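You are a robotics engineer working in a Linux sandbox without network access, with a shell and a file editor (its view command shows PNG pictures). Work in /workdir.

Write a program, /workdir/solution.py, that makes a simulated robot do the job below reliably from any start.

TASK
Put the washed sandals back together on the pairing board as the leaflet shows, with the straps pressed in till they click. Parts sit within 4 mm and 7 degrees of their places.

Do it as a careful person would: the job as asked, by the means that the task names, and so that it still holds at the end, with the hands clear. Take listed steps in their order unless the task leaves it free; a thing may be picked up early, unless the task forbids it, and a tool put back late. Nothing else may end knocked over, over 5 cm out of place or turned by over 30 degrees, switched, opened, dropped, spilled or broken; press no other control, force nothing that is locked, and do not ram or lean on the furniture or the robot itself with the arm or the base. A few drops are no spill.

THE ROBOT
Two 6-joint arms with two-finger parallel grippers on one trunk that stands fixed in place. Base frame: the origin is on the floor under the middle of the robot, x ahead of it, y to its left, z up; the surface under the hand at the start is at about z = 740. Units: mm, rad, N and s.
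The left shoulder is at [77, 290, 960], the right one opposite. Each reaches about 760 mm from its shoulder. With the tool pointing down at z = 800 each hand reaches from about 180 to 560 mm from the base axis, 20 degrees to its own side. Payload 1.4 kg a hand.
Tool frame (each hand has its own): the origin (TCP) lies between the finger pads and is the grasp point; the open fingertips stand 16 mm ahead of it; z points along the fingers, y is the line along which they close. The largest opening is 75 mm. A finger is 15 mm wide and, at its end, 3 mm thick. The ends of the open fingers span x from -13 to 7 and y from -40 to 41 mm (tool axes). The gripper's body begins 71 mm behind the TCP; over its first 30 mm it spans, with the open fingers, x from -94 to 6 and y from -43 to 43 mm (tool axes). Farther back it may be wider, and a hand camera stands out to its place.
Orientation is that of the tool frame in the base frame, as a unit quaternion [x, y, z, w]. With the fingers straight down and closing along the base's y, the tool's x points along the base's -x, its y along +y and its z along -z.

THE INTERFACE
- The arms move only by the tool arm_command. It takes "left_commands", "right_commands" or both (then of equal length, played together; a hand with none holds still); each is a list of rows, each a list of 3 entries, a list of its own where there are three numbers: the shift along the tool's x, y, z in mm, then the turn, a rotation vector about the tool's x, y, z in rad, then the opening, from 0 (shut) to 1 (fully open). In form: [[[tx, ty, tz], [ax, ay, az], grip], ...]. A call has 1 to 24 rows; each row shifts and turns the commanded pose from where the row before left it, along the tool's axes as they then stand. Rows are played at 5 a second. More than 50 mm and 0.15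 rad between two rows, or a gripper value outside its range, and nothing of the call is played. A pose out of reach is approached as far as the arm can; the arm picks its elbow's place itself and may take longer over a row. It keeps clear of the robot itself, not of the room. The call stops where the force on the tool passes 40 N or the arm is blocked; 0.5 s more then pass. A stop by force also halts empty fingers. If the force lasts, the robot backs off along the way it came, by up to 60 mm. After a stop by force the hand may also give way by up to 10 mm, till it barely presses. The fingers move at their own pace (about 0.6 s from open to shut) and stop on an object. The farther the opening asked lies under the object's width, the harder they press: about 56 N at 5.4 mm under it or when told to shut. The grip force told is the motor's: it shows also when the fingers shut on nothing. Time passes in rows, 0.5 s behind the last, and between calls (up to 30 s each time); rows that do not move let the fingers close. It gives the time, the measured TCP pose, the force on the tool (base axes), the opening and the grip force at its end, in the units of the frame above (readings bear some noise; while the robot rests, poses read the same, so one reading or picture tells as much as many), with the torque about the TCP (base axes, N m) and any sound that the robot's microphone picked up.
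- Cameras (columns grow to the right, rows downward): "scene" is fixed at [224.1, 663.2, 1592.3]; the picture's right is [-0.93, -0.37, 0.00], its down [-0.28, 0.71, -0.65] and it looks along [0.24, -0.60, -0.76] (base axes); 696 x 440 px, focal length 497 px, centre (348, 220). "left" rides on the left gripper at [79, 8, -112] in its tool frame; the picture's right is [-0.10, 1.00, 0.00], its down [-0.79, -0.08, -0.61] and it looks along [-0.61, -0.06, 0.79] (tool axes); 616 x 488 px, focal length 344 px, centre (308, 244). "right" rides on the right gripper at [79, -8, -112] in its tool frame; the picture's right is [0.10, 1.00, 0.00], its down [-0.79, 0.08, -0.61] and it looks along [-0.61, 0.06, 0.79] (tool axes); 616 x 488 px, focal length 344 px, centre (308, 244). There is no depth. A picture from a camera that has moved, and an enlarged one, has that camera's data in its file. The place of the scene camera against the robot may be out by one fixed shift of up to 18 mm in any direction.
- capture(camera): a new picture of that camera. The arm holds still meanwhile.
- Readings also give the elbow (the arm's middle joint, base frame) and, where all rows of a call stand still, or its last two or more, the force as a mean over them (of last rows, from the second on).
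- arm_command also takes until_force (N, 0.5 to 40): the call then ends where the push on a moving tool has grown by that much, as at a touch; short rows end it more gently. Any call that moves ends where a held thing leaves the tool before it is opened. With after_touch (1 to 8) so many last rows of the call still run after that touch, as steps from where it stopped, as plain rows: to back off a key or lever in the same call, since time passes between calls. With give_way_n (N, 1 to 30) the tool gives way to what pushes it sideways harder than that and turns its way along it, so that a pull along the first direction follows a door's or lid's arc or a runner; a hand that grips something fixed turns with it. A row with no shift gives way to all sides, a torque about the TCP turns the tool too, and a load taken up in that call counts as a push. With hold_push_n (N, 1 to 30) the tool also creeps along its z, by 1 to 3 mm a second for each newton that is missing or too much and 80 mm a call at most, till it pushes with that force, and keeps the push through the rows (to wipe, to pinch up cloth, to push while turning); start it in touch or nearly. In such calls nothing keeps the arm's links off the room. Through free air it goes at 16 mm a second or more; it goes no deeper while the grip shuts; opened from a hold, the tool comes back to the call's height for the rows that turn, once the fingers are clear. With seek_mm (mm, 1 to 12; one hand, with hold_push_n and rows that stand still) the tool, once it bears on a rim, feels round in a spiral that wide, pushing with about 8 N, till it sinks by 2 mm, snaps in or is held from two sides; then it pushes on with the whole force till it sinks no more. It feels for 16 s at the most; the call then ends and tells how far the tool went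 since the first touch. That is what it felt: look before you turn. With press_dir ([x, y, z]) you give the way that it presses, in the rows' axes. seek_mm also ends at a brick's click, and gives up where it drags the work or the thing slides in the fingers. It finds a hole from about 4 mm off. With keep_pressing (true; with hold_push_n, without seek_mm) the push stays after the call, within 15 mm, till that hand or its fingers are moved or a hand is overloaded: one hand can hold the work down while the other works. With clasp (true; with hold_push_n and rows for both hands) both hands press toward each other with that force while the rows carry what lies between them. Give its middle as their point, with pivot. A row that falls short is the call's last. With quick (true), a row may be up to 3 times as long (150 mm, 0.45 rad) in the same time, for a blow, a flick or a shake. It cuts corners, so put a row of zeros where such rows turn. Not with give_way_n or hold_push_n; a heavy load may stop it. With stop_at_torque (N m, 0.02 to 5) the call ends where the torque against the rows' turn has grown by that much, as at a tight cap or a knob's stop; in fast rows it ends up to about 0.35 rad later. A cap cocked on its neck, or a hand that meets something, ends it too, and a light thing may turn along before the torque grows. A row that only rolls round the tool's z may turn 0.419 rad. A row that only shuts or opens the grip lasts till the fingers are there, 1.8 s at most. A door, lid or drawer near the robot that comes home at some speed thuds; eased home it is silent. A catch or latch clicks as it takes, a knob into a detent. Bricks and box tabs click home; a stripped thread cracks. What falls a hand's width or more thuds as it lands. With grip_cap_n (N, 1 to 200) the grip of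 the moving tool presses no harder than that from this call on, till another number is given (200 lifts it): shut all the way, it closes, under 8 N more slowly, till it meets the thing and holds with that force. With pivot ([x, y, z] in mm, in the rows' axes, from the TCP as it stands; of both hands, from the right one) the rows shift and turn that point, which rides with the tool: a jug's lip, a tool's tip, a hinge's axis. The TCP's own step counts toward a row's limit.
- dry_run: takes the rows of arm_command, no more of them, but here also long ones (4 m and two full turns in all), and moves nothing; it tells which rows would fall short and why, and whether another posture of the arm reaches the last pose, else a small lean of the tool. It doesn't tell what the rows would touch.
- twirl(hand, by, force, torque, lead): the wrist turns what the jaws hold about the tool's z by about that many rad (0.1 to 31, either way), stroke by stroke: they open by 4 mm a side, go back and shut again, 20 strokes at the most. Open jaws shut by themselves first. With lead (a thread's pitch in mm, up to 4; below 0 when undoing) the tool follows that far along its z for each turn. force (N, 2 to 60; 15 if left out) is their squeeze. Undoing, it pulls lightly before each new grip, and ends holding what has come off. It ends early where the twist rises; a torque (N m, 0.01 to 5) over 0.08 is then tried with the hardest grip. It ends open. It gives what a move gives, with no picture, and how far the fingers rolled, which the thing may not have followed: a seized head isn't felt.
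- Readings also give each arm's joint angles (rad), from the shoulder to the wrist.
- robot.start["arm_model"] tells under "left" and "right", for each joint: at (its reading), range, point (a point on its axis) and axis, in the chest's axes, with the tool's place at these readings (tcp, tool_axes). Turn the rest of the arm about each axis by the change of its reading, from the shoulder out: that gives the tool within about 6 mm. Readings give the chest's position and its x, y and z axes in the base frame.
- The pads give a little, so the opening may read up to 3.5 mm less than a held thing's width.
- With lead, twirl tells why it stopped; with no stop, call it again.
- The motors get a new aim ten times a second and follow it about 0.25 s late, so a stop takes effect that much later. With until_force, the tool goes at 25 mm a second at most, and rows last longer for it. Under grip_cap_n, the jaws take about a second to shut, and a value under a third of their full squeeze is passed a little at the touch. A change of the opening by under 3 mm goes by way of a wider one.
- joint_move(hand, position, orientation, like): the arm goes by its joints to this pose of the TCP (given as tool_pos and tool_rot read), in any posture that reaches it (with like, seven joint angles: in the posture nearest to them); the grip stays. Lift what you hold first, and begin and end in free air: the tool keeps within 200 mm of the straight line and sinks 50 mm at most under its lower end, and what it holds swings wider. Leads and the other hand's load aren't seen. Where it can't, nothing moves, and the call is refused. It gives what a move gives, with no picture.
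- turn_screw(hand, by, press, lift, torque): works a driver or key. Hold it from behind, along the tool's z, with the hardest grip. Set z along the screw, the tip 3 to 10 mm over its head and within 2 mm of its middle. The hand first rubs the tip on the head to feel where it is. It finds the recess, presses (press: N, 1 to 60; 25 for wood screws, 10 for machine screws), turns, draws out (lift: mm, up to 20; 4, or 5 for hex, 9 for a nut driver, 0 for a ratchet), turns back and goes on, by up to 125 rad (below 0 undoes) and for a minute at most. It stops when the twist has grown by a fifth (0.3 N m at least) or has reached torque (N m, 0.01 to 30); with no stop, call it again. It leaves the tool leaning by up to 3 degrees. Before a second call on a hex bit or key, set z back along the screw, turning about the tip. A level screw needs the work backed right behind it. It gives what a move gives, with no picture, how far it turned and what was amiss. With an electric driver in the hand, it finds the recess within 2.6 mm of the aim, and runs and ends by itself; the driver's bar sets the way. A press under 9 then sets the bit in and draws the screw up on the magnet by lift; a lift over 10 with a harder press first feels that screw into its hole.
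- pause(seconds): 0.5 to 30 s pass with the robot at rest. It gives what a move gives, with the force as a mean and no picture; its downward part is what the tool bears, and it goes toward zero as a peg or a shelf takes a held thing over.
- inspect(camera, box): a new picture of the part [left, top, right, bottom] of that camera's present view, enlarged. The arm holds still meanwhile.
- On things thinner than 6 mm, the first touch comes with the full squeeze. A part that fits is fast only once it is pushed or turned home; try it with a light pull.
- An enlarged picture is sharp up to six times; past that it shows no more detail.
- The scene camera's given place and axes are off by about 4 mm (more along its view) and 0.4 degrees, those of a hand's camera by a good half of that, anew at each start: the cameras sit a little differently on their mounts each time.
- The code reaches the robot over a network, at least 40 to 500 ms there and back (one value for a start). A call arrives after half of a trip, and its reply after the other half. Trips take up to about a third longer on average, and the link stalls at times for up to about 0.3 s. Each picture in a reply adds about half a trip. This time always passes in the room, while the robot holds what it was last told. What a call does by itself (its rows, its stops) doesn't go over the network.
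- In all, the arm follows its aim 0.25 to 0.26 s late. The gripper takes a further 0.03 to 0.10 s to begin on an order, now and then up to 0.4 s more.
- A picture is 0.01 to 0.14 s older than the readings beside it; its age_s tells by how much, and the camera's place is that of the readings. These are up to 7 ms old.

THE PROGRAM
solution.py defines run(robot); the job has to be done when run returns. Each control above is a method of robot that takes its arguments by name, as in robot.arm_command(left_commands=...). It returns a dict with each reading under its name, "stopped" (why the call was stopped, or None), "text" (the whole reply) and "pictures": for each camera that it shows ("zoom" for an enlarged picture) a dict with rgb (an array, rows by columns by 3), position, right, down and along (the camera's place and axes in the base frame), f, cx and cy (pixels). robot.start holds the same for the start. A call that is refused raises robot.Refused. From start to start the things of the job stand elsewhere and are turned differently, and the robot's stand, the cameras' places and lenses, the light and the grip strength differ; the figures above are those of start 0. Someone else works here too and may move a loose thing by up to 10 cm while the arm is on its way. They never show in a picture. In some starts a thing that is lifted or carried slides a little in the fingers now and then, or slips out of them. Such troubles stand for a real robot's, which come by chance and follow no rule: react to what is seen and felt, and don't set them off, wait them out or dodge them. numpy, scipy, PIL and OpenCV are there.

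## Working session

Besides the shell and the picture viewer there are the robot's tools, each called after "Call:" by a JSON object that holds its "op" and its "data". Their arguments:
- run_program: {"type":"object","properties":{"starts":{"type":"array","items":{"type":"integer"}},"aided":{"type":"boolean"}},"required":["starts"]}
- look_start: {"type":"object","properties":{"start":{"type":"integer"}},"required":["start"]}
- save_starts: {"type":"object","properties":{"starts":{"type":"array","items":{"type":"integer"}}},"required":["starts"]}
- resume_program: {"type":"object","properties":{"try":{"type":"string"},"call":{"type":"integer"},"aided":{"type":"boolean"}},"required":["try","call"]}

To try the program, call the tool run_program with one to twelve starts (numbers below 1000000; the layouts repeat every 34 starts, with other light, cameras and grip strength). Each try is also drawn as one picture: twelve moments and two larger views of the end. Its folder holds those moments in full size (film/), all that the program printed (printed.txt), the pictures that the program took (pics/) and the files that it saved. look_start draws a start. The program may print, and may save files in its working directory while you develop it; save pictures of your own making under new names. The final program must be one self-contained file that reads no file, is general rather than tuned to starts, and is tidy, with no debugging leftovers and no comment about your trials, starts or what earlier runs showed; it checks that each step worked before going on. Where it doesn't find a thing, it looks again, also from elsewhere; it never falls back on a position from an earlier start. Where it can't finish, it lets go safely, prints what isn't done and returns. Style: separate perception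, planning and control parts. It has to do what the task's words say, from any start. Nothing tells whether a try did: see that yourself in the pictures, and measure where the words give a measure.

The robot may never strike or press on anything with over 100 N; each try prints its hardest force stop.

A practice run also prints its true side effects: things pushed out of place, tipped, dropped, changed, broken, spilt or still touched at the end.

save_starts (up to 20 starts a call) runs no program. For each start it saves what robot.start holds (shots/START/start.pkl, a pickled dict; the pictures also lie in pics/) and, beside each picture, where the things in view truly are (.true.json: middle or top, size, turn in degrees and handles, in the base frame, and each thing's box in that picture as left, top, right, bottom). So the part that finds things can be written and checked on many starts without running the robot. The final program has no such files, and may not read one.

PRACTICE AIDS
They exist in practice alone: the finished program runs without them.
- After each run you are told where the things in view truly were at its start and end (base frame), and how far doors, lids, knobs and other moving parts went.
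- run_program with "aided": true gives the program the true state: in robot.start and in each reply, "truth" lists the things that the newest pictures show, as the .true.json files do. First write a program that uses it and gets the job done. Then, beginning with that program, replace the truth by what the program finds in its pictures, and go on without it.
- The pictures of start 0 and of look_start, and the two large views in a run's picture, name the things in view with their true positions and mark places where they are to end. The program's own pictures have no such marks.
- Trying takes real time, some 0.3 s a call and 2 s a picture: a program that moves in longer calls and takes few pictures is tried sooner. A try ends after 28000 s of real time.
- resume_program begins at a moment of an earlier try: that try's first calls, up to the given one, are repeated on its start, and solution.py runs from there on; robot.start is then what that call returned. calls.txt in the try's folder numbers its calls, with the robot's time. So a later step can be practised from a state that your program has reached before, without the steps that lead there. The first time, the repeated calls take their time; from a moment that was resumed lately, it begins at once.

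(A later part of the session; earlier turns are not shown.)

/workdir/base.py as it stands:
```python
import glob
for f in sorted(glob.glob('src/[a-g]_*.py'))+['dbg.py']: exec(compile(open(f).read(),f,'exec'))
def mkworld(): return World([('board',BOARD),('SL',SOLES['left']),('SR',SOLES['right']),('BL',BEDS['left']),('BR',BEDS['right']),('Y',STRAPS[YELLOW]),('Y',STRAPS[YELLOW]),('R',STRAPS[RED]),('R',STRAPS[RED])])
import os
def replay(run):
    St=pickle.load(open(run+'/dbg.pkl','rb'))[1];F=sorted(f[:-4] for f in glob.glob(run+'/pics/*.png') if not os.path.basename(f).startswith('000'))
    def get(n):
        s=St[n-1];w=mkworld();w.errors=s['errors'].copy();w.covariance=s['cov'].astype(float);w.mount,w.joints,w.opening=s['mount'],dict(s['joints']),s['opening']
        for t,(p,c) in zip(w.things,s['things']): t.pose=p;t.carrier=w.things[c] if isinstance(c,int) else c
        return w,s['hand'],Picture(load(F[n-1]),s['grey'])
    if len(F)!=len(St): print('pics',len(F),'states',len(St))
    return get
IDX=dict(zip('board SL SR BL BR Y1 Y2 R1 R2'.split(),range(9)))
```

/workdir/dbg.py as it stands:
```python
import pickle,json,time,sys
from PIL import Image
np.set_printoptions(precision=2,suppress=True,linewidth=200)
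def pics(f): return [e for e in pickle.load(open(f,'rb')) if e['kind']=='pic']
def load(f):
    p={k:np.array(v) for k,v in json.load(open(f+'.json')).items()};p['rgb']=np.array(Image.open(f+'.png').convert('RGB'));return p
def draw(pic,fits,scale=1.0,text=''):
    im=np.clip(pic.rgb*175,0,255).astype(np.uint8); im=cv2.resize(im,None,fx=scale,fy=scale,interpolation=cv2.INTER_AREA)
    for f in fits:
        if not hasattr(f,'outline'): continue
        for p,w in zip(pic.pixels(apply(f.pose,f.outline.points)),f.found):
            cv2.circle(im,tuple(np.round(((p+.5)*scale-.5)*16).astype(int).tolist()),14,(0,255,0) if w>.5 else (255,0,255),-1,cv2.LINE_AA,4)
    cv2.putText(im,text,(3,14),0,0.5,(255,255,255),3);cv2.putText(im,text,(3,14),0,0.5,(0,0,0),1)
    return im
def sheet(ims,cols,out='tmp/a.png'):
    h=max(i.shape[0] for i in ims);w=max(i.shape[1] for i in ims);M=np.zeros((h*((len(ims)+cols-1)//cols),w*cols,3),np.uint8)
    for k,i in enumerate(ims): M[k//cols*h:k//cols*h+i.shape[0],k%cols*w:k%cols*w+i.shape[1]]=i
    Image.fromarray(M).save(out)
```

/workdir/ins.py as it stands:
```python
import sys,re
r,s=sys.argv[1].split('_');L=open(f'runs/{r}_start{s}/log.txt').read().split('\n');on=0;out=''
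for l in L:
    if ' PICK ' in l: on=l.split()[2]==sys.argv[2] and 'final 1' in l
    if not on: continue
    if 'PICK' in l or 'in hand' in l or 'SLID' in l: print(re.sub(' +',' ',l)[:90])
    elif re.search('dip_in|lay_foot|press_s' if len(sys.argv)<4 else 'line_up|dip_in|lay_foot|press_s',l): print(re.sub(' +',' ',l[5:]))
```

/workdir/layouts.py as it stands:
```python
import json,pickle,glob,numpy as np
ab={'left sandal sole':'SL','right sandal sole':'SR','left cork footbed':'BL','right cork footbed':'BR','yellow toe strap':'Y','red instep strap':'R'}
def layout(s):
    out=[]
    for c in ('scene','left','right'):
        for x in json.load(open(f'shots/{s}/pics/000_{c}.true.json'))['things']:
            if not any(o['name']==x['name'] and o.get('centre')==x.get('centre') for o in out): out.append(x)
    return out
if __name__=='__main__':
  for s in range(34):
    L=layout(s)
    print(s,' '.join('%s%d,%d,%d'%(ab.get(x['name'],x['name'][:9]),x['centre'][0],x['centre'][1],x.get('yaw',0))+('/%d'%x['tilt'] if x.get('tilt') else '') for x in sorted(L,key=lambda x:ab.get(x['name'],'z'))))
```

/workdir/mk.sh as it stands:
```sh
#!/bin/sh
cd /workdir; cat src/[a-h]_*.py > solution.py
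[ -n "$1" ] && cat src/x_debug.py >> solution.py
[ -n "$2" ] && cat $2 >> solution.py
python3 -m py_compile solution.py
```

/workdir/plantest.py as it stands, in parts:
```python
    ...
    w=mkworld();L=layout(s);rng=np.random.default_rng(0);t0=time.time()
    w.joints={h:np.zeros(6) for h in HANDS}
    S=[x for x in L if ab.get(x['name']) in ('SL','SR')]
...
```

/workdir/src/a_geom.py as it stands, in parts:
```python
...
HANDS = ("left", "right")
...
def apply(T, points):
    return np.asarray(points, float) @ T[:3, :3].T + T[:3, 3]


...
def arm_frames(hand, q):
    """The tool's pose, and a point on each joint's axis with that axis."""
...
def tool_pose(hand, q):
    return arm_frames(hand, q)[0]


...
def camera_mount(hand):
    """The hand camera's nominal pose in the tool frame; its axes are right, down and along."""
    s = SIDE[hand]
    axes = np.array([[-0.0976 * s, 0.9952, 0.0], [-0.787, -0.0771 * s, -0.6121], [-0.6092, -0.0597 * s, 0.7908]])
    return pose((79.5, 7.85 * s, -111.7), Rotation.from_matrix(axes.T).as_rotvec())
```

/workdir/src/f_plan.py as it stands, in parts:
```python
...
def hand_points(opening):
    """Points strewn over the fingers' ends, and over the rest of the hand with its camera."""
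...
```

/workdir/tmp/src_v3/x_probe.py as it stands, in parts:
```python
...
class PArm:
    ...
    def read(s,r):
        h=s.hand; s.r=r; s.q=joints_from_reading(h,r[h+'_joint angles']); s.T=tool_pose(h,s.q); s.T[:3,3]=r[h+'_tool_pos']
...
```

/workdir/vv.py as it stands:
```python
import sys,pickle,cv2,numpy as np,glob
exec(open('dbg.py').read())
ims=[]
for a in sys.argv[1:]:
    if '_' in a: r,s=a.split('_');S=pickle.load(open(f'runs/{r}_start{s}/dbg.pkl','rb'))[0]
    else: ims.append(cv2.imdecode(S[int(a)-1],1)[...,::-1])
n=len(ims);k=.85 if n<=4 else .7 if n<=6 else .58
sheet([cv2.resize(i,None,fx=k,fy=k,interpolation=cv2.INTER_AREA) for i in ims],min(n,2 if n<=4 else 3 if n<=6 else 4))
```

```bash
cd /workdir && sed -i "s/^    w.joints={h/    w.leaflet_y=lambda:{15:-131,33:49,17:105,2:-50,32:-30,8:22,14:25}.get(s,0)\n    w.joints={h/" plantest.py && python3 plantest.py "[2,15,17,33]" | cut -c1-200; ./mk.sh dbg
```

```text
2 (460,100): | SL l0 | SR r0 | BL r2 | BR l0 | Y l0:0/0 | Y l0:21/0 | R l0:0/0 ?? 
15 (510,0): | SL l5 l0 | SR r5 r0 | BL r6 r1 | BR l1 | Y l1:28/5 | Y r1:28/-5 | R l6:49/0A l0:21/0 | R r0:21/0 
17 (460,-50): | SL l5 l0 | SR r5 r0 | BL r0 | BR l5 r0 | Y l0:28/0 | Y r0:14/0 | R l1:35/0 | R r0:7/0 
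33 (460,50): | SL l0 | SR r0 | BL r1 | BR l0 | Y l0:14/0 | Y r0:28/0 | R l3:35/15 | R r6:42/0A r0:14/0 
```

Call:
{"op": "run_program", "data": {"starts": [76,83,90,100,101,72,85,70], "aided": true}}

```text
start 76: the program ran to its end; ended at 819 s after 410 calls; force stops 0; side effects: none; picture: runs/023_start76/film.png
truly, at the start (base frame, mm): left sandal sole middle [551.0, 111.0, 748.0], turned -172.0 degrees; left cork footbed middle [497.0, -460.0, 747.0], turned -160.0 degrees; right sandal sole middle [493.0, -321.0, 748.0], turned -3.0 degrees; right cork footbed middle [485.0, 288.0, 747.0], turned 174.0 degrees; yellow toe strap middle [374.0, 3.0, 764.0], turned 26.0 degrees; red instep strap middle [728.0, 226.0, 772.0], turned 175.0 degrees; yellow toe strap middle [419.0, -192.0, 764.0], turned -6.0 degrees; red instep strap middle [640.0, -470.0, 772.0], turned 163.0 degrees; red scrap tray middle [540.0, 550.0, 752.0], turned -90.0 degrees
truly, at the end (base frame, mm): left sandal sole middle [558.0, -42.0, 760.0], turned 0.0 degrees; left cork footbed middle [557.0, -43.0, 769.0], turned 0.0 degrees; right sandal sole middle [557.0, -157.0, 760.0], turned 0.0 degrees; right cork footbed middle [558.0, -157.0, 769.0], turned -1.0 degrees; yellow toe strap middle [598.0, -42.0, 782.0], turned 0.0 degrees; red instep strap middle [539.0, -42.0, 790.0], turned 179.0 degrees; yellow toe strap middle [598.0, -158.0, 782.0], turned -1.0 degrees; red instep strap middle [539.0, -157.0, 790.0], turned 0.0 degrees; steel sieve middle [445.0, -735.0, 748.0], turned -90.0 degrees; red drain bung middle [542.0, -735.0, 760.0], turned -90.0 degrees
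left toe strap: it has slid too far in the fingers
left instep strap: the right arm did not get there: stopped in row 11 (right hand): the held thing left the tool; the commanded pose is now the measured one
right instep strap: the right arm did not get there: stopped in row 4 (right hand): the arm was blocked; the commanded pose is now the measured one
Both sandals are together.

start 83: the program ran to its end; ended at 703 s after 312 calls; force stops 0; side effects: none; picture: runs/023_start83/film.png
truly, at the start (base frame, mm): left sandal sole middle [413.0, 227.0, 748.0], turned -170.0 degrees; left cork footbed middle [421.0, -386.0, 747.0], turned 154.0 degrees; right sandal sole middle [393.0, -186.0, 748.0], turned -180.0 degrees; right cork footbed middle [402.0, 425.0, 747.0], turned 4.0 degrees; yellow toe strap middle [343.0, 33.0, 764.0], turned -86.0 degrees; red instep strap middle [713.0, 259.0, 772.0], turned 0.0 degrees; yellow toe strap middle [330.0, -65.0, 764.0], turned -1.0 degrees; red instep strap middle [573.0, -215.0, 772.0], turned -98.0 degrees; leaflet middle [719.0, -131.0, 883.0], turned -88.0 degrees
truly, at the end (base frame, mm): left sandal sole middle [509.0, 58.0, 760.0], turned 0.0 degrees; left cork footbed middle [510.0, 58.0, 769.0], turned -1.0 degrees; right sandal sole middle [509.0, -57.0, 760.0], turned 0.0 degrees; right cork footbed middle [509.0, -58.0, 769.0], turned 0.0 degrees; yellow toe strap middle [550.0, 59.0, 782.0], turned 1.0 degrees; red instep strap middle [491.0, 58.0, 790.0], turned 0.0 degrees; yellow toe strap middle [549.0, -57.0, 782.0], turned -1.0 degrees; red instep strap middle [490.0, -57.0, 790.0], turned 0.0 degrees; steel sieve middle [395.0, -635.0, 748.0], turned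 -90.0 degrees; red drain bung middle [492.0, -635.0, 760.0], turned -90.0 degrees; red scrap tray middle [490.0, 650.0, 752.0], turned -90.0 degrees; wooden draining board middle [540.0, -635.0, 748.0], turned -90.0 degrees; blue roller brush middle [573.0, -635.0, 771.0], turned -90.0 degrees
Both sandals are together.

start 90: the program ran to its end; ended at 716 s after 378 calls; force stops 0; side effects: none; picture: runs/023_start90/film.png
truly, at the start (base frame, mm): left sandal sole middle [546.0, 137.0, 748.0], turned 3.0 degrees; left cork footbed middle [544.0, -470.0, 747.0], turned -172.0 degrees; right sandal sole middle [546.0, -300.0, 748.0], turned 176.0 degrees; right cork footbed middle [546.0, 344.0, 747.0], turned 110.0 degrees; yellow toe strap middle [383.0, 216.0, 764.0], turned 145.0 degrees; red instep strap middle [703.0, 230.0, 772.0], turned 155.0 degrees; yellow toe strap middle [380.0, -142.0, 764.0], turned 175.0 degrees; red instep strap middle [374.0, -290.0, 772.0], turned -149.0 degrees; red scrap tray middle [540.0, 550.0, 752.0], turned -90.0 degrees; leaflet middle [764.0, -101.0, 883.0], turned -89.0 degrees
truly, at the end (base frame, mm): left sandal sole middle [558.0, -43.0, 760.0], turned 0.0 degrees; left cork footbed middle [559.0, -44.0, 769.0], turned 0.0 degrees; right sandal sole middle [558.0, -159.0, 760.0], turned 0.0 degrees; right cork footbed middle [558.0, -160.0, 769.0], turned 0.0 degrees; yellow toe strap middle [599.0, -43.0, 782.0], turned -179.0 degrees; red instep strap middle [540.0, -43.0, 790.0], turned -180.0 degrees; yellow toe strap middle [599.0, -159.0, 782.0], turned 0.0 degrees; red instep strap middle [540.0, -159.0, 790.0], turned 180.0 degrees; red scrap tray middle [540.0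, 550.0, 752.0], turned -90.0 degrees; steel sieve middle [445.0, -735.0, 748.0], turned -90.0 degrees; red drain bung middle [542.0, -735.0, 760.0], turned -90.0 degrees
right sole: it does not go down between the pegs
Both sandals are together.

start 100: the program ran to its end; ended at 476 s after 253 calls; force stops 0; side effects: none; picture: runs/023_start100/film.png
truly, at the start (base frame, mm): left sandal sole middle [528.0, 184.0, 748.0], turned 3.0 degrees; left cork footbed middle [456.0, -424.0, 747.0], turned -36.0 degrees; right sandal sole middle [519.0, -268.0, 748.0], turned -4.0 degrees; right cork footbed middle [442.0, 363.0, 747.0], turned 42.0 degrees; yellow toe strap middle [341.0, -26.0, 764.0], turned 74.0 degrees; red instep strap middle [724.0, 258.0, 772.0], turned 177.0 degrees; yellow toe strap middle [340.0, 93.0, 764.0], turned -21.0 degrees; red instep strap middle [682.0, -345.0, 772.0], turned 95.0 degrees; leaflet middle [720.0, -67.0, 883.0], turned -89.0 degrees
truly, at the end (base frame, mm): left sandal sole middle [508.0, 8.0, 760.0], turned 0.0 degrees; left cork footbed middle [509.0, 8.0, 769.0], turned -1.0 degrees; right sandal sole middle [508.0, -109.0, 760.0], turned 1.0 degrees; right cork footbed middle [509.0, -108.0, 769.0], turned 1.0 degrees; yellow toe strap middle [549.0, -108.0, 782.0], turned -179.0 degrees; red instep strap middle [489.0, 8.0, 790.0], turned -180.0 degrees; yellow toe strap middle [548.0, 8.0, 782.0], turned 0.0 degrees; red instep strap middle [490.0, -109.0, 790.0], turned -179.0 degrees; steel sieve middle [395.0, -685.0, 748.0], turned -90.0 degrees; red scrap tray middle [490.0, 600.0, 752.0], turned -90.0 degrees; red drain bung middle [492.0, -685.0, 760.0], turned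 -90.0 degrees; wooden draining board middle [540.0, -685.0, 748.0], turned -90.0 degrees; blue roller brush middle [573.0, -685.0, 771.0], turned -90.0 degrees
Both sandals are together.

start 101: the program ran to its end; ended at 1461 s after 675 calls; force stops 0; side effects: instep right on the floor; picture: runs/023_start101/film.png
truly, at the start (base frame, mm): left sandal sole middle [364.0, 276.0, 748.0], turned -7.0 degrees; left cork footbed middle [408.0, -392.0, 747.0], turned 9.0 degrees; right sandal sole middle [438.0, -182.0, 748.0], turned 14.0 degrees; right cork footbed middle [376.0, 461.0, 747.0], turned 31.0 degrees; yellow toe strap middle [325.0, 130.0, 764.0], turned 178.0 degrees; red instep strap middle [627.0, 369.0, 772.0], turned -167.0 degrees; yellow toe strap middle [276.0, 8.0, 764.0], turned 3.0 degrees; red instep strap middle [673.0, -210.0, 772.0], turned -170.0 degrees; steel sieve middle [345.0, -585.0, 748.0], turned -90.0 degrees; red drain bung middle [442.0, -585.0, 760.0], turned -90.0 degrees; wooden draining board middle [490.0, -585.0, 748.0], turned -90.0 degrees; leaflet middle [672.0, 99.0, 883.0], turned -91.0 degrees; blue roller brush middle [523.0, -585.0, 771.0], turned -90.0 degrees; leaflet middle [669.0, -590.0, 883.0], turned -90.0 degrees
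truly, at the end (base frame, mm): left sandal sole middle [457.0, 107.0, 760.0], turned 1.0 degrees; left cork footbed middle [458.0, 108.0, 769.0], turned 0.0 degrees; right sandal sole middle [457.0, -7.0, 760.0], turned 0.0 degrees; right cork footbed middle [458.0, -7.0, 769.0], turned 0.0 degrees; yellow toe strap middle [498.0, 107.0, 782.0], turned -180.0 degrees; red instep strap middle [439.0, 107.0, 790.0], turned -180.0 degrees; yellow toe strap middle [498.0, -7.0, 782.0], turned 0.0 degrees; red instep strap middle [427.0, -252.0, 14.0], turned 18.0 degrees; steel sieve middle [345.0, -585.0, 748.0], turned -90.0 degrees; red drain bung middle [442.0, -585.0, 760.0], turned -90.0 degrees; wooden draining board middle [490.0, -585.0, 748.0], turned -90.0 degrees; blue roller brush middle [523.0, -585.0, 771.0], turned -90.0 degrees; red scrap tray middle [440.0, 700.0, 752.0], turned -90.0 degrees; leaflet middle [669.0, -590.0, 883.0], turned -90.0 degrees
left sole: the left arm did not get there: stopped in row 10 (left hand): the held thing left the tool; the commanded pose is now the measured one
right footbed: it does not sit in its place
right footbed: it sits too crookedly in the fingers
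right footbed: it is not seen in the fingers
right instep strap: the right arm did not get there: row 8 steps farther than a row can; nothing moved
right instep strap: it was not found
right instep strap: it was not found
Not done: right instep strap

start 72: the program ran to its end; ended at 518 s after 263 calls; force stops 0; side effects: none; picture: runs/023_start72/film.png
truly, at the start (base frame, mm): left sandal sole middle [538.0, 122.0, 748.0], turned -9.0 degrees; left cork footbed middle [483.0, -542.0, 747.0], turned 13.0 degrees; right sandal sole middle [519.0, -342.0, 748.0], turned -22.0 degrees; right cork footbed middle [496.0, 263.0, 747.0], turned -15.0 degrees; yellow toe strap middle [384.0, -95.0, 764.0], turned 29.0 degrees; red instep strap middle [396.0, 134.0, 772.0], turned 167.0 degrees; yellow toe strap middle [362.0, -254.0, 764.0], turned -12.0 degrees; red instep strap middle [677.0, -470.0, 772.0], turned -163.0 degrees
truly, at the end (base frame, mm): left sandal sole middle [559.0, -43.0, 760.0], turned 0.0 degrees; left cork footbed middle [558.0, -44.0, 769.0], turned -1.0 degrees; right sandal sole middle [558.0, -158.0, 760.0], turned 0.0 degrees; right cork footbed middle [558.0, -159.0, 769.0], turned 0.0 degrees; yellow toe strap middle [599.0, -43.0, 782.0], turned 0.0 degrees; red instep strap middle [540.0, -43.0, 790.0], turned 179.0 degrees; yellow toe strap middle [599.0, -158.0, 782.0], turned 0.0 degrees; red instep strap middle [540.0, -158.0, 790.0], turned 180.0 degrees; red scrap tray middle [540.0, 550.0, 752.0], turned -90.0 degrees; steel sieve middle [445.0, -735.0, 748.0], turned -90.0 degrees; red drain bung middle [542.0, -735.0, 760.0], turned -90.0 degrees
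Both sandals are together.

start 85: the program ran to its end; ended at 633 s after 323 calls; force stops 0; side effects: none; picture: runs/023_start85/film.png
truly, at the start (base frame, mm): left sandal sole middle [436.0, 187.0, 748.0], turned 176.0 degrees; left cork footbed middle [330.0, -362.0, 747.0], turned -67.0 degrees; right sandal sole middle [518.0, -281.0, 748.0], turned -166.0 degrees; right cork footbed middle [328.0, 393.0, 747.0], turned -113.0 degrees; yellow toe strap middle [290.0, 36.0, 764.0], turned 11.0 degrees; red instep strap middle [605.0, 336.0, 772.0], turned -66.0 degrees; yellow toe strap middle [292.0, -89.0, 764.0], turned 146.0 degrees; red instep strap middle [482.0, -494.0, 772.0], turned 99.0 degrees; leaflet middle [672.0, 55.0, 883.0], turned -90.0 degrees
truly, at the end (base frame, mm): left sandal sole middle [459.0, 8.0, 760.0], turned 0.0 degrees; left cork footbed middle [460.0, 8.0, 769.0], turned -1.0 degrees; right sandal sole middle [457.0, -107.0, 760.0], turned 0.0 degrees; right cork footbed middle [456.0, -108.0, 769.0], turned 0.0 degrees; yellow toe strap middle [500.0, 8.0, 782.0], turned 0.0 degrees; red instep strap middle [441.0, 8.0, 790.0], turned 180.0 degrees; yellow toe strap middle [498.0, -107.0, 782.0], turned -180.0 degrees; red instep strap middle [439.0, -107.0, 790.0], turned 180.0 degrees; red scrap tray middle [440.0, 600.0, 752.0], turned -90.0 degrees; steel sieve middle [345.0, -685.0, 748.0], turned -90.0 degrees; red drain bung middle [442.0, -685.0, 760.0], turned -90.0 degrees; wooden draining board middle [490.0, -685.0, 748.0], turned -90.0 degrees; blue roller brush middle [523.0, -685.0, 771.0], turned -90.0 degrees; leaflet middle [669.0, 600.0, 883.0], turned -90.0 degrees
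right sole: it is not between the fingers
right sole: the fingers do not get round it
Both sandals are together.

start 70: the program ran to its end; ended at 743 s after 363 calls; force stops 0; side effects: none; picture: runs/023_start70/film.png
truly, at the start (base frame, mm): left sandal sole middle [476.0, 320.0, 748.0], turned -18.0 degrees; left cork footbed middle [401.0, -244.0, 747.0], turned 0.0 degrees; right sandal sole middle [418.0, -105.0, 748.0], turned -13.0 degrees; right cork footbed middle [325.0, 554.0, 747.0], turned 80.0 degrees; yellow toe strap middle [317.0, 126.0, 765.0], turned -161.0 degrees; red instep strap middle [471.0, 490.0, 772.0], turned -172.0 degrees; yellow toe strap middle [261.0, -13.0, 764.0], turned 179.0 degrees; red instep strap middle [352.0, -346.0, 772.0], turned -148.0 degrees; leaflet middle [675.0, 50.0, 883.0], turned -90.0 degrees
truly, at the end (base frame, mm): left sandal sole middle [457.0, 158.0, 760.0], turned -1.0 degrees; left cork footbed middle [457.0, 159.0, 769.0], turned 0.0 degrees; right sandal sole middle [458.0, 41.0, 760.0], turned 1.0 degrees; right cork footbed middle [459.0, 42.0, 769.0], turned 1.0 degrees; yellow toe strap middle [498.0, 158.0, 782.0], turned -1.0 degrees; red instep strap middle [439.0, 159.0, 790.0], turned -1.0 degrees; yellow toe strap middle [499.0, 41.0, 782.0], turned -180.0 degrees; red instep strap middle [440.0, 41.0, 790.0], turned 0.0 degrees; steel sieve middle [345.0, -535.0, 748.0], turned -90.0 degrees; red drain bung middle [442.0, -535.0, 760.0], turned -90.0 degrees; wooden draining board middle [490.0, -535.0, 748.0], turned -90.0 degrees; blue roller brush middle [523.0, -535.0, 771.0], turned -90.0 degrees; red scrap tray middle [440.0, 750.0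, 752.0], turned -90.0 degrees; leaflet middle [669.0, -540.0, 883.0], turned -90.0 degrees
right footbed: it does not go into the sole
Both sandals are together.
```

```bash
cd /workdir && ./L 023_start101 1 | grep -v "found\|centred\|heard: snap" | cut -c1-130 | tail -42; ./L 023_start76 1 | grep -v "centred\|heard: snap" | cut -c1-130 | tail -42
```

```text
 377   SITS NOT BR [-0.6 -1.7  2.2 -4.2 -0.1 -0.2]
 377 CHECK views 7 empty ['right footbed', 'left toe strap']
 377 PUT_IN BR False sssDssDsDPDbPDssDPDbPD [-0.6 -1.7  2.2 -4.2 -0.1 -0.2]
 377 PICK BR left cost 1.9 final 1 at -37 lean 11 cant -4 tw 0 from 457,-14,-1 to 458,-12,-1
 394   SLID p87 load BR 0.84/46 [ -1.2  -2.3  18.4 -12.6 -17.4  -3. ] 
 394   in hand [ -2.6  -3.   17.8 -12.4 -17.2  -3.2] width 44.3 reaches 2
 394 MISHAP p87 it sits too crookedly in the fingers
 394 PUT_IN BR False  [ -4.2  -1.9  59.2 -16.  -16.7  -2.8]
 409 CHECK views 3 empty ['right footbed', 'left toe strap']
 409 PICK BR right cost 0.2 final 1 at -20 lean 14 cant 0 tw 0 from 456,-12,-1 to 458,-12,-1
 433   SLID p95 load BR 0.32/41 [ 1.1  2.6  3.1  4.4 -4.3  1.1] 
 433   in hand [ 1.1  1.4  2.1  4.  -4.2  1.2] width 46.2 reaches 2
 436   SLID p96 load BR 0.36/32 [0. 0. 0. 0. 0. 0.] UNSEEN
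 436 MISHAP p96 it is not seen in the fingers
 436 PUT_IN BR False  [ 0.7  0.5 34.7  0.4  0.6 -0.1]
 449 PICK BR right cost 0.2 final 1 at -19 lean 10 cant 0 tw 0 from 481,-151,-1 to 457,-13,-1
 461   in hand [-1.3 -0.1 -1.5  0.3  0.1 -0.1] width 46.6 reaches 1
 485 PUT_IN BR True ssDPD [-0.6  0.   1.4 -0.5  0.4  0.1]
 485 PICK Y1 left cost 0.1 final 1 at -0 lean 14 cant 0 tw 0 from 327,126,-3 to 499,101,-0
 508   in hand [ 0.2 -0.4  1.1 -0.1 -0.3  0.2] width 27.3 reaches 1
 538 PUT_IN Y1 True sssDbP/ [ 0.  0.  0.  0.  0. -0.]
 538 PICK Y2 right cost 0.3 final 1 at -0 lean 28 cant 0 tw 0 from 276,4,3 to 497,-13,-1
 561   in hand [ 0.1  0.5 -0.2  0.2 -0.3 -0. ] width 27.3 reaches 1
 587 PUT_IN Y2 True ssDbP/ [0. 0. 0. 0. 0. 0.]
 587 PICK R1 left cost 3.1 final 1 at -0 lean 35 cant 15 tw 0 from 632,362,14 to 440,101,-0
 613   in hand [ 1.8 -1.2 -0.1  0.  -1.5  0.5] width 27.5 reaches 1
 640 PUT_IN R1 True ssDbP/ [-0.  0.  0. -0.  0. -0.]
 652 PICK R2 right cost 6.0 final 0 at -4 lean 42 cant 0 tw 0 from 674,-219,9 to 300,-17,0
 669   in hand [ 1.6  0.   1.9 -0.2 -0.5  0.1] width 69.1 reaches 2
 677 TOLD right None ["right hand out of reach, approached as far as the arm can: row 4 (row 4: the arm would meet the robot's bod
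 678 TOLD right None ["right hand out of reach, approached as far as the arm can: row 4 (row 4: the arm would meet the robot's bod
 681 TOLD right None ['heard: thud, thud']
 683 TOLD right None ['heard: thud']
 690 TOLD right None ['right hand out of reach, approached as far as the arm can: row 1 (row 1: joint 4 at its end (1 is at the sh
 695 TOLD left None ['left hand out of reach, approached as far as the arm can: row 16 (row 16: the arm would meet the other arm; 
 705 TOLD right None ['right hand out of reach, approached as far as the arm can: row 1 (row 1: joint 4 at its end (1 is at the sh
 709 TOLD right None ['right hand out of reach, approached as far as the arm can: row 3 (row 3: joint 4 at its end (1 is at the sh
 741 MISHAP p146 the right arm did not get there: row 8 steps farther than a row can; nothing moved
 774 CHECK views 5 empty ['right instep strap']
1450 CHECK views 3 empty ['right instep strap']
1454 CHECK views 3 empty ['right instep strap']
1460 END pics 253 real 1280 cpu 145
 236 PICK BL right cost 0.6 final 1 at -22 lean 30 cant 0 tw 0 from 481,-343,75 to 553,-47,-0
 258   in hand [-1.   0.2 -0.4  0.2 -0.2  0.2] width 46.6 reaches 1
 284 PUT_IN BL True ssDPD [-1.5 -0.4  0.7 -0.4  0.5  0.2]
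 284 PICK BR left cost 5.3 final 0 at -18 lean 0 cant 0 tw 0 from 482,284,174 to 417,119,90
 308   in hand [ 2.1 -0.1  0.1 -0.4 -0.4  0. ] width 45.7 reaches 2
 324 PICK BR right cost 0.7 final 1 at -21 lean 25 cant 0 tw 0 from 417,118,90 to 552,-163,-1
 350   in hand [ 1.4 -0.2  0.4  0.1 -0.3  0. ] width 46.1 reaches 1
 381   SITS NOT BR [-0.1  0.6  2.4  1.4 -0.2 -0.1]
 385   SITS NOT BR [ 0.1  0.9  2.2  1.8 -0.4 -0.1]
 398 CHECK views 5 empty ['left toe strap', 'right toe strap']
 398 PUT_IN BR True ssDPDbPD [ 1.3  0.6  1.1  0.9 -0.7 -0. ]
 398 PICK Y2 right cost 2.4 final 1 at -0 lean 35 cant -10 tw 0 from 387,-26,26 to 592,-48,-0
 422   SLID p77 load Y2 1.00/52 [-0.7 -0.1  1.2  1.3 -3.1  0.1] 
 422   in hand [ 2.4  0.7  3.4  1.1 -3.5  0. ] width 27.0 reaches 1
 440   SLID p81 load Y2 0.84/55 [ 4.7 -0.7  1.   0.3 -6.7  0.1] 
 440 MISHAP p81 it has slid too far in the fingers
 440 PUT_IN Y2 False sss [ 4.9 -0.2  9.5  0.3 -9.2  0.3]
 456 PICK Y2 right cost 2.9 final 1 at 0 lean 42 cant -10 tw 0 from 505,71,104 to 593,-48,179
 473   in hand [ 0.1 -1.2  0.  -0.6 -0.6 -0. ] width 27.4 reaches 2
 501 PUT_IN Y2 True ssDbP/ [ 0. -0. -0. -0. -0.  0.]
 501 PICK Y1 right cost 1.1 final 1 at -0 lean -14 cant 10 tw 0 from 413,-198,-7 to 592,-163,-1
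 522   in hand [ 0.6  1.1 -0.4  0.8 -0.4  0.4] width 27.2 reaches 1
 554 PUT_IN Y1 True sssDbP/ [ 0.  0. -0. -0. -0. -0.]
 554 PICK R1 left cost 7.6 final 0 at -5 lean 49 cant 0 tw 0 from 727,220,-5 to 394,-123,-15
 577   in hand [-0.3 -0.1 -0.9  0.1  0.3 -0. ] width 67.3 reaches 2
 595 PICK R1 right cost 0.9 final 1 at -0 lean 35 cant 0 tw 0 from 396,-128,165 to 534,-47,179
 620 TOLD right stopped in row 11 (right hand): the held thing left the tool; the commanded pose is now the measured one ['stopped
 621 MISHAP p108 the right arm did not get there: stopped in row 11 (right hand): the held thing left the tool; the commanded pose
 633 CHECK views 3 empty ['left instep strap', 'right instep strap']
 637 PICK R1 right cost 0.8 final 1 at -0 lean 28 cant -5 tw 0 from 414,-101,1 to 533,-48,-1
 655   in hand [-0.3 -0.8 -0.6 -0.2  0.5  0.6] width 27.0 reaches 1
 684 PUT_IN R1 True sssDb/ [ 0.  0.  0. -0.  0.  0.]
 684 PICK R2 right cost 3.9 final 1 at 1 lean 7 cant -22 tw 0 from 632,-479,162 to 532,-163,179
 703   in hand [0.2 0.3 0.7 0.5 0.4 0.4] width 27.4 reaches 2
 743 TOLD right stopped in row 4 (right hand): the arm was blocked; the commanded pose is now the measured one ['stopped in row 4 
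 744 MISHAP p132 the right arm did not get there: stopped in row 4 (right hand): the arm was blocked; the commanded pose is now th
 744 PUT_IN R2 False sssssDbPPPPPP [-0.3  0.4  0.3  0.3 -0.5  1.3]
 760 PICK R2 right cost 0.1 final 1 at -0 lean -7 cant 0 tw 0 from 456,-277,104 to 533,-164,-1
 774   in hand [-0.3  1.  -0.3  1.5  0.3 -0.1] width 27.4 reaches 1
 807 PUT_IN R2 True sssDbP/ [ 0.  0.  0.  0. -0. -0.]
 812 CHECK views 3 empty []
 819 END pics 145 real 823 cpu 80
```

```bash
cd /workdir && grep -E "^ (67[0-9]|68[0-9]|69[0-9]) " runs/023_start101/log.txt | cut -c1-700; grep -n "" runs/023_start101/calls.txt | awk -F: '$0~/ 6[6-9][0-9]\./' | head -20 | cut -c1-200; sed -n '/^JOINT_LOW/,/^def /p' src/a_geom.py | head -12; sed -n '/^def joint_room/,/^def /p' src/a_geom.py
```

```text
 677 TOLD right None ["right hand out of reach, approached as far as the arm can: row 4 (row 4: the arm would meet the robot's body; short by 9.0 mm and 0.0 rad)"]
 677       p138 load R2 0.83/125 [ 0.  -0.  -0.1 -0.  -0.3 -0.4] 
 678 TOLD right None ["right hand out of reach, approached as far as the arm can: row 4 (row 4: the arm would meet the robot's body; short by 5.0 mm and 0.0 rad)"]
 678     forget R2 put_down
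 681 TOLD right None ['heard: thud, thud']
 683 TOLD right None ['heard: thud']
 688       p140 r board 1.00/197 [-1.7 -1.4 -0.3  0.1  0.4 -0.2] 
 690 TOLD right None ['right hand out of reach, approached as far as the arm can: row 1 (row 1: joint 4 at its end (1 is at the shoulder); short by 23.0 mm and 0.017 rad)']
 695 TOLD left None ['left hand out of reach, approached as far as the arm can: row 16 (row 16: the arm would meet the other arm; short by 27.0 mm and 0.087 rad)']
 697       p141 l board 0.99/193 [-1.  -1.  -1.3  0.1  0.  -0.1] 
351:351 662.2 s arm_command
352:352 662.2 s capture
353:353 665.5 s arm_command
354:354 665.5 s capture
355:355 667.0 s arm_command
356:356 669.6 s arm_command
357:357 669.7 s capture
358:358 675.8 s arm_command
359:359 677.1 s arm_command
360:360 677.2 s capture
361:361 678.8 s arm_command
362:362 680.0 s arm_command
363:363 681.1 s arm_command
364:364 683.7 s arm_command
365:365 684.4 s arm_command
366:366 684.5 s capture
367:367 688.8 s arm_command
368:368 688.9 s capture
369:369 690.3 s arm_command
370:370 691.5 s arm_command
JOINT_LOW = np.array([-2.5, -1.53, 0.25, -1.535, -1.53, -2.059])
JOINT_HIGH = np.array([2.5, 2.05, 3.05, 1.535, 1.53, 2.059])


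def joints_from_reading(hand, angles):
def joint_room(q):
    """How far the nearest joint is from the end of its range."""
    return np.minimum(q - JOINT_LOW, JOINT_HIGH - q).min(-1)


def hand_down(place, yaw=0.0, lean=0.0):
```

```bash
cd /workdir && sed -n '/^ARM_BASE/,/^def hand_down/p' src/a_geom.py; grep -h "out of reach" runs/0[12]*/log.txt | grep -o "(row [0-9]*: [^;(]*" | sed 's/row [0-9]*: //' | sort | uniq -c | sort -rn | head; grep -l "out of reach" runs/0[12]*/log.txt
```

```text
ARM_BASE = {hand: np.array([60.0, 300.0 * SIDE[hand], 960.0]) for hand in HANDS}
SHOULDER_OUT, UPPER_ARM, FOREARM, FOREARM_BEND, WRIST_LINK = 20.0, 264.0, 252.24, 0.2402, 74.0
TCP_FROM_WRIST = np.array([44.0, 0.0, 166.3])
JOINT_LOW = np.array([-2.5, -1.53, 0.25, -1.535, -1.53, -2.059])
JOINT_HIGH = np.array([2.5, 2.05, 3.05, 1.535, 1.53, 2.059])


def joints_from_reading(hand, angles):
    s = SIDE[hand]
    return np.array([-s * angles[0], angles[1], angles[3], angles[4], s * (angles[5] - np.pi / 2), -s * angles[6]])


def arm_frames(hand, q):
    """The tool's pose, and a point on each joint's axis with that axis."""
    out = np.array([np.cos(q[0]), np.sin(q[0]), 0.0])
    across = np.array([-out[1], out[0], 0.0])

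    def link(angle):
        return np.sin(angle) * out + np.cos(angle) * UP

    pitch = q[1] + q[2] + q[3]
    shoulder = ARM_BASE[hand] + SHOULDER_OUT * out
    elbow = shoulder + UPPER_ARM * link(q[1])
    forearm_end = elbow + FOREARM * link(q[1] + q[2] - FOREARM_BEND)
    wrist = forearm_end + WRIST_LINK * link(pitch)
    back = link(pitch + np.pi / 2)
    z = np.cos(q[4]) * link(pitch) + np.sin(q[4]) * across
    side = np.cos(q[4]) * across - np.sin(q[4]) * link(pitch)
    T = np.eye(4)
    T[:3, 0] = np.cos(q[5]) * back + np.sin(q[5]) * side
    T[:3, 1] = np.cos(q[5]) * side - np.sin(q[5]) * back
    T[:3, 2] = z
    T[:3, 3] = wrist + T[:3, :3] @ TCP_FROM_WRIST
    points = np.array([ARM_BASE[hand], shoulder, elbow, forearm_end, wrist, wrist])
    return T, points, np.array([UP, across, across, across, -back, z])


def tool_pose(hand, q):
    return arm_frames(hand, q)[0]


def jacobian(hand, q, point=None):
    """How a point that rides with the tool shifts (mm) and turns (rad) with each joint."""
    T, points, axes = arm_frames(hand, q)
    point = T[:3, 3] if point is None else point
    return np.vstack([np.cross(axes, point - points).T, axes.T])


def solve_joints(hand, T):
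    """Joint angles for one tool pose or a stack of them, and the reach left over in mm."""
    R = T[..., :3, :3]
    x, z = R[..., 0], R[..., 2]
    wrist = T[..., :3, 3] - R @ TCP_FROM_WRIST - ARM_BASE[hand]
    heading = np.arctan2(wrist[..., 1], wrist[..., 0])
    c, s = np.cos(heading), np.sin(heading)
    swing = np.arcsin(np.clip(c * z[..., 1] - s * z[..., 0], -1, 1))
    pitch = np.arctan2(c * z[..., 0] + s * z[..., 1], z[..., 2]) % (2 * np.pi)
    sp, cp = np.sin(pitch), np.cos(pitch)
    out = np.hypot(wrist[..., 0], wrist[..., 1]) - SHOULDER_OUT - WRIST_LINK * sp
    up = wrist[..., 2] - WRIST_LINK * cp
    span = np.hypot(out, up)
    bend = np.arccos(np.clip((span ** 2 - UPPER_ARM ** 2 - FOREARM ** 2) / (2 * UPPER_ARM * FOREARM), -1, 1))
    shoulder = np.arctan2(out, up) - np.arctan2(FOREARM * np.sin(bend), UPPER_ARM + FOREARM * np.cos(bend))
    elbow = bend + FOREARM_BEND
    x_out, x_across = c * x[..., 0] + s * x[..., 1], c * x[..., 1] - s * x[..., 0]
    roll = np.arctan2(np.cos(swing) * x_across - np.sin(swing) * (sp * x_out + cp * x[..., 2]),
                      cp * x_out - sp * x[..., 2])
    q = np.stack([heading, shoulder, elbow, pitch - shoulder - elbow, swing, roll], -1)
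    return q, UPPER_ARM + FOREARM - span


def joint_room(q):
    """How far the nearest joint is from the end of its range."""
    return np.minimum(q - JOINT_LOW, JOINT_HIGH - q).min(-1)


def hand_down(place, yaw=0.0, lean=0.0):
      3 (joint 4 at its end 
      2 (the arm would meet the robot's body
      1 (the arm would meet the other arm
runs/014_start13/log.txt
runs/015_start13/log.txt
runs/015_start23/log.txt
runs/023_start101/log.txt
```

```bash
cd /workdir && python3 - <<'EOF'
exec(open('base.py').read())
np.set_printoptions(precision=2,suppress=True,linewidth=200)
St=pickle.load(open('runs/023_start101/dbg.pkl','rb'))
for n in (137,138,139,140,141):
    s=St[1][n-1];q=s['joints']['right'];T,P,_=arm_frames('right',q)
    print(n,q,T[:3,3].round(),'z',T[:3,2],'x',T[:3,0],'pts',P[2:5].round().tolist(),'cam',(T@camera_mount('right'))[:3,3].round())
    print('   ',[(t['centre'],t.get('tilt')) for t in (St[2][n] or []) if 'instep' in t['name']])
EOF
python3 vv.py 023_101 138 139 140
```

```text
137 [0.14 1.   1.1  0.31 0.03 0.  ] [ 665. -209.  822.] z [ 0.66  0.13 -0.74] x [-0.74 -0.1  -0.67] pts [[300.0, -266.0, 1103.0], [539.0, -233.0, 1031.0], [588.0, -226.0, 975.0]] cam [ 534. -239.  852.]
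    [([439.0, 107.0, 790.0], 0), ([668.0, -212.0, 800.0], 2)]
138 [ 1.07  0.26  2.19  0.26 -0.59  0.96] [291.  -9. 845.] z [ 0.65  0.04 -0.76] x [-0.76  0.04 -0.65] pts [[102.0, -224.0, 1215.0], [200.0, -45.0, 1066.0], [216.0, -18.0, 999.0]] cam [158. -18. 877.]
    [([439.0, 107.0, 790.0], 0), ([299.0, -14.0, 826.0], 1)]
139 [ 1.02  0.09  1.67  0.97 -0.57  0.95] [ 302.  -19. 1012.] z [ 0.64  0.01 -0.77] x [-0.77  0.06 -0.64] pts [[83.0, -263.0, 1223.0], [214.0, -48.0, 1236.0], [230.0, -23.0, 1168.0]] cam [ 169.  -23. 1047.]
    [([439.0, 107.0, 790.0], 0), ([427.0, -252.0, 14.0], 90)]
140 [0.82 0.47 1.17 1.49 0.03 0.86] [279.  -7. 999.] z [-0.01  0.03 -1.  ] x [-1.    0.04  0.01] pts [[155.0, -197.0, 1195.0], [324.0, -15.0, 1238.0], [325.0, -14.0, 1164.0]] cam [ 201.  -16. 1111.]
    [([439.0, 107.0, 790.0], 0), ([427.0, -252.0, 14.0], 90)]
141 [0.82 0.48 1.12 1.52 0.04 0.86] [ 280.   -7. 1008.] z [-0.01  0.04 -1.  ] x [-1.    0.04  0.01] pts [[156.0, -197.0, 1195.0], [325.0, -17.0, 1247.0], [326.0, -16.0, 1173.0]] cam [ 202.  -17. 1120.]
    [([439.0, 107.0, 790.0], 0), ([427.0, -252.0, 14.0], 90)]
```

View /workdir/tmp/a.png

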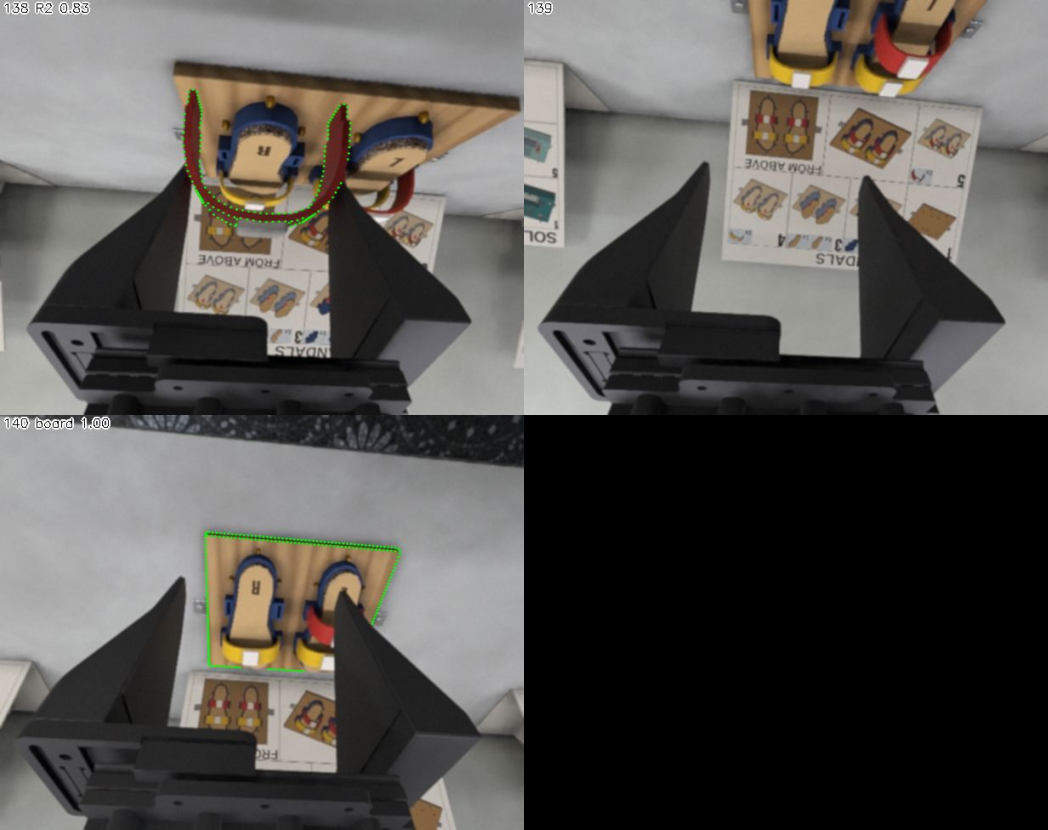

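```bash
cd /workdir && python3 - <<'EOF'
exec(open('base.py').read())
R=[]
for r in sorted(glob.glob('runs/02[0-3]_*')):
    if '101' in r: continue
    for s in pickle.load(open(r+'/dbg.pkl','rb'))[1]:
        for h in HANDS:
            P=apply(tool_pose(h,s['joints'][h]),hand_points(75)[1]);p=P[P[:,0].argmin()]
            R.append(p)
R=np.array(R)
for lo,hi in ((0,100),(100,200),(200,400),(400,700)):
  for zl,zh in ((740,920),(920,1300)):
    m=(abs(R[:,1])>=lo)&(abs(R[:,1])<hi)&(R[:,2]>zl)&(R[:,2]<zh);print(lo,hi,zl,np.unique(R[m].round(),axis=0)[:3].tolist())
EOF
python3 ins.py 023_76 R2 all | head -12;python3 ins.py 022_49 R1 ;python3 ins.py 022_67 R2; grep -h "PUT_IN [YR]" runs/023*/log.txt | awk '{print $5}' | sed 's/s*//' | sort | uniq -c | sort -rn; grep -h "PUT_IN B" runs/023*/log.txt | awk '{print $4,$5}' | sed 's/s//g' | sort | uniq -c | sort -rn;  grep -h "PUT_IN S" runs/023*/log.txt | awk '{print $4,$5}' | sed 's/s//g' | sort | uniq -c | sort -rn
```

```text
0 100 740 [[176.0, -37.0, 825.0], [180.0, -45.0, 853.0], [191.0, -19.0, 826.0]]
0 100 920 [[136.0, 15.0, 1043.0], [197.0, -40.0, 1062.0], [199.0, -62.0, 927.0]]
100 200 740 [[206.0, -190.0, 878.0], [232.0, 166.0, 819.0], [234.0, -144.0, 826.0]]
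100 200 920 [[198.0, 103.0, 1065.0], [199.0, 103.0, 1065.0], [201.0, 106.0, 1064.0]]
200 400 740 [[181.0, -234.0, 789.0], [183.0, -234.0, 847.0], [184.0, -234.0, 787.0]]
200 400 920 [[145.0, -311.0, 1089.0], [150.0, 395.0, 1061.0], [151.0, -308.0, 1096.0]]
400 700 740 [[230.0, -407.0, 814.0], [230.0, -407.0, 860.0], [231.0, -405.0, 866.0]]
400 700 920 [[233.0, -464.0, 1049.0], [234.0, -465.0, 1050.0], [280.0, -402.0, 1059.0]]
 684 PICK R2 right cost 3.9 final 1 at 1 lean 7 cant -22 tw 0 from 632,-479,162 to 532,-16
 703 in hand [0.2 0.3 0.7 0.5 0.4 0.4] width 27.4 reaches 2
 p127 line_up [-0.2 2.3 14. 0.2 -0.5 0.9] feet 13.8..14.1
 p128 line_up [ 0.7 -0.9 13.4 -0. -0.5 -0.2] feet 13.3..13.5
 p129 line_up [ 2.7 1. 13.9 0.3 -0.7 -0.1] feet 13.6..14.3
 p130 line_up [-1. -1. 11.1 -0.3 0.1 -0.2] feet 10.9..11.3
 p131 line_up [ 1. 0.6 13.8 0.2 -0.5 0. ] feet 13.5..14.0
 p132 dip_in [-1. -1. 4.7 -1.5 0.6 -0. ] feet 3.6..5.8
 760 PICK R2 right cost 0.1 final 1 at -0 lean -7 cant 0 tw 0 from 456,-277,104 to 533,-16
 774 in hand [-0.3 1. -0.3 1.5 0.3 -0.1] width 27.4 reaches 1
 p138 line_up [-0.9 3.4 10.1 0. -0.4 0.3] feet 10.0..10.2
 p139 line_up [ 5.2 -0.5 21.1 0.1 -1.4 0.1] feet 20.8..21.4
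 572 PICK R1 right cost 0.2 final 1 at -0 lean 21 cant 0 from 572,-232,80 to 492,-71,179
 598 in hand [ 0.4 -2. 2.4 -0.5 -0.4 -0.6] width 27.4 reaches 2
 619 SLID p103 load R1 0.94/86 [-1.1 0.5 -3.4 0.1 0.9 -0.2] 
 p104 dip_in [-0. -0.9 5.1 0.3 -0.5 0. ] feet 4.9..5.4
 p107 dip_in [-0.4 -1.1 3.5 -0.3 0.3 -0.2] feet 3.2..3.7
 699 PICK R2 right cost 0.1 final 1 at -0 lean 14 cant 0 from 307,-59,0 to 440,-11,-1
 713 in hand [ 0.4 1.3 0. -0.2 -0.5 -0. ] width 27.2 reaches 1
 p137 dip_in [-0.6 -0.9 4.1 -0.6 0.3 -0.1] feet 3.7..4.6
 p139 dip_in [-0.5 -0.8 4.4 -0.5 0.2 -0.2] feet 4.1..4.8
     27 DbP/
      1 DssDbPP/
      1 DbPPPPPP
      1 DbPPPPP/
      1 DbPPPP/
      1 Db/
      1 
      7 True DPDbPD
      7 True DPD
      2 Fale [
      1 True DPDbPDDPDbPDDPDbPD
      1 True DDPDbPD
      1 Fale DPDbPDDPDbPDDDDPDbPDDPDbPDDPDbPDDPDbPD
      1 Fale DDDPDbPDDPDbPD
     12 True D
      2 True DDD
      2 True DD
      1 Fale [-19.4
      1 Fale DDDDDDD
```

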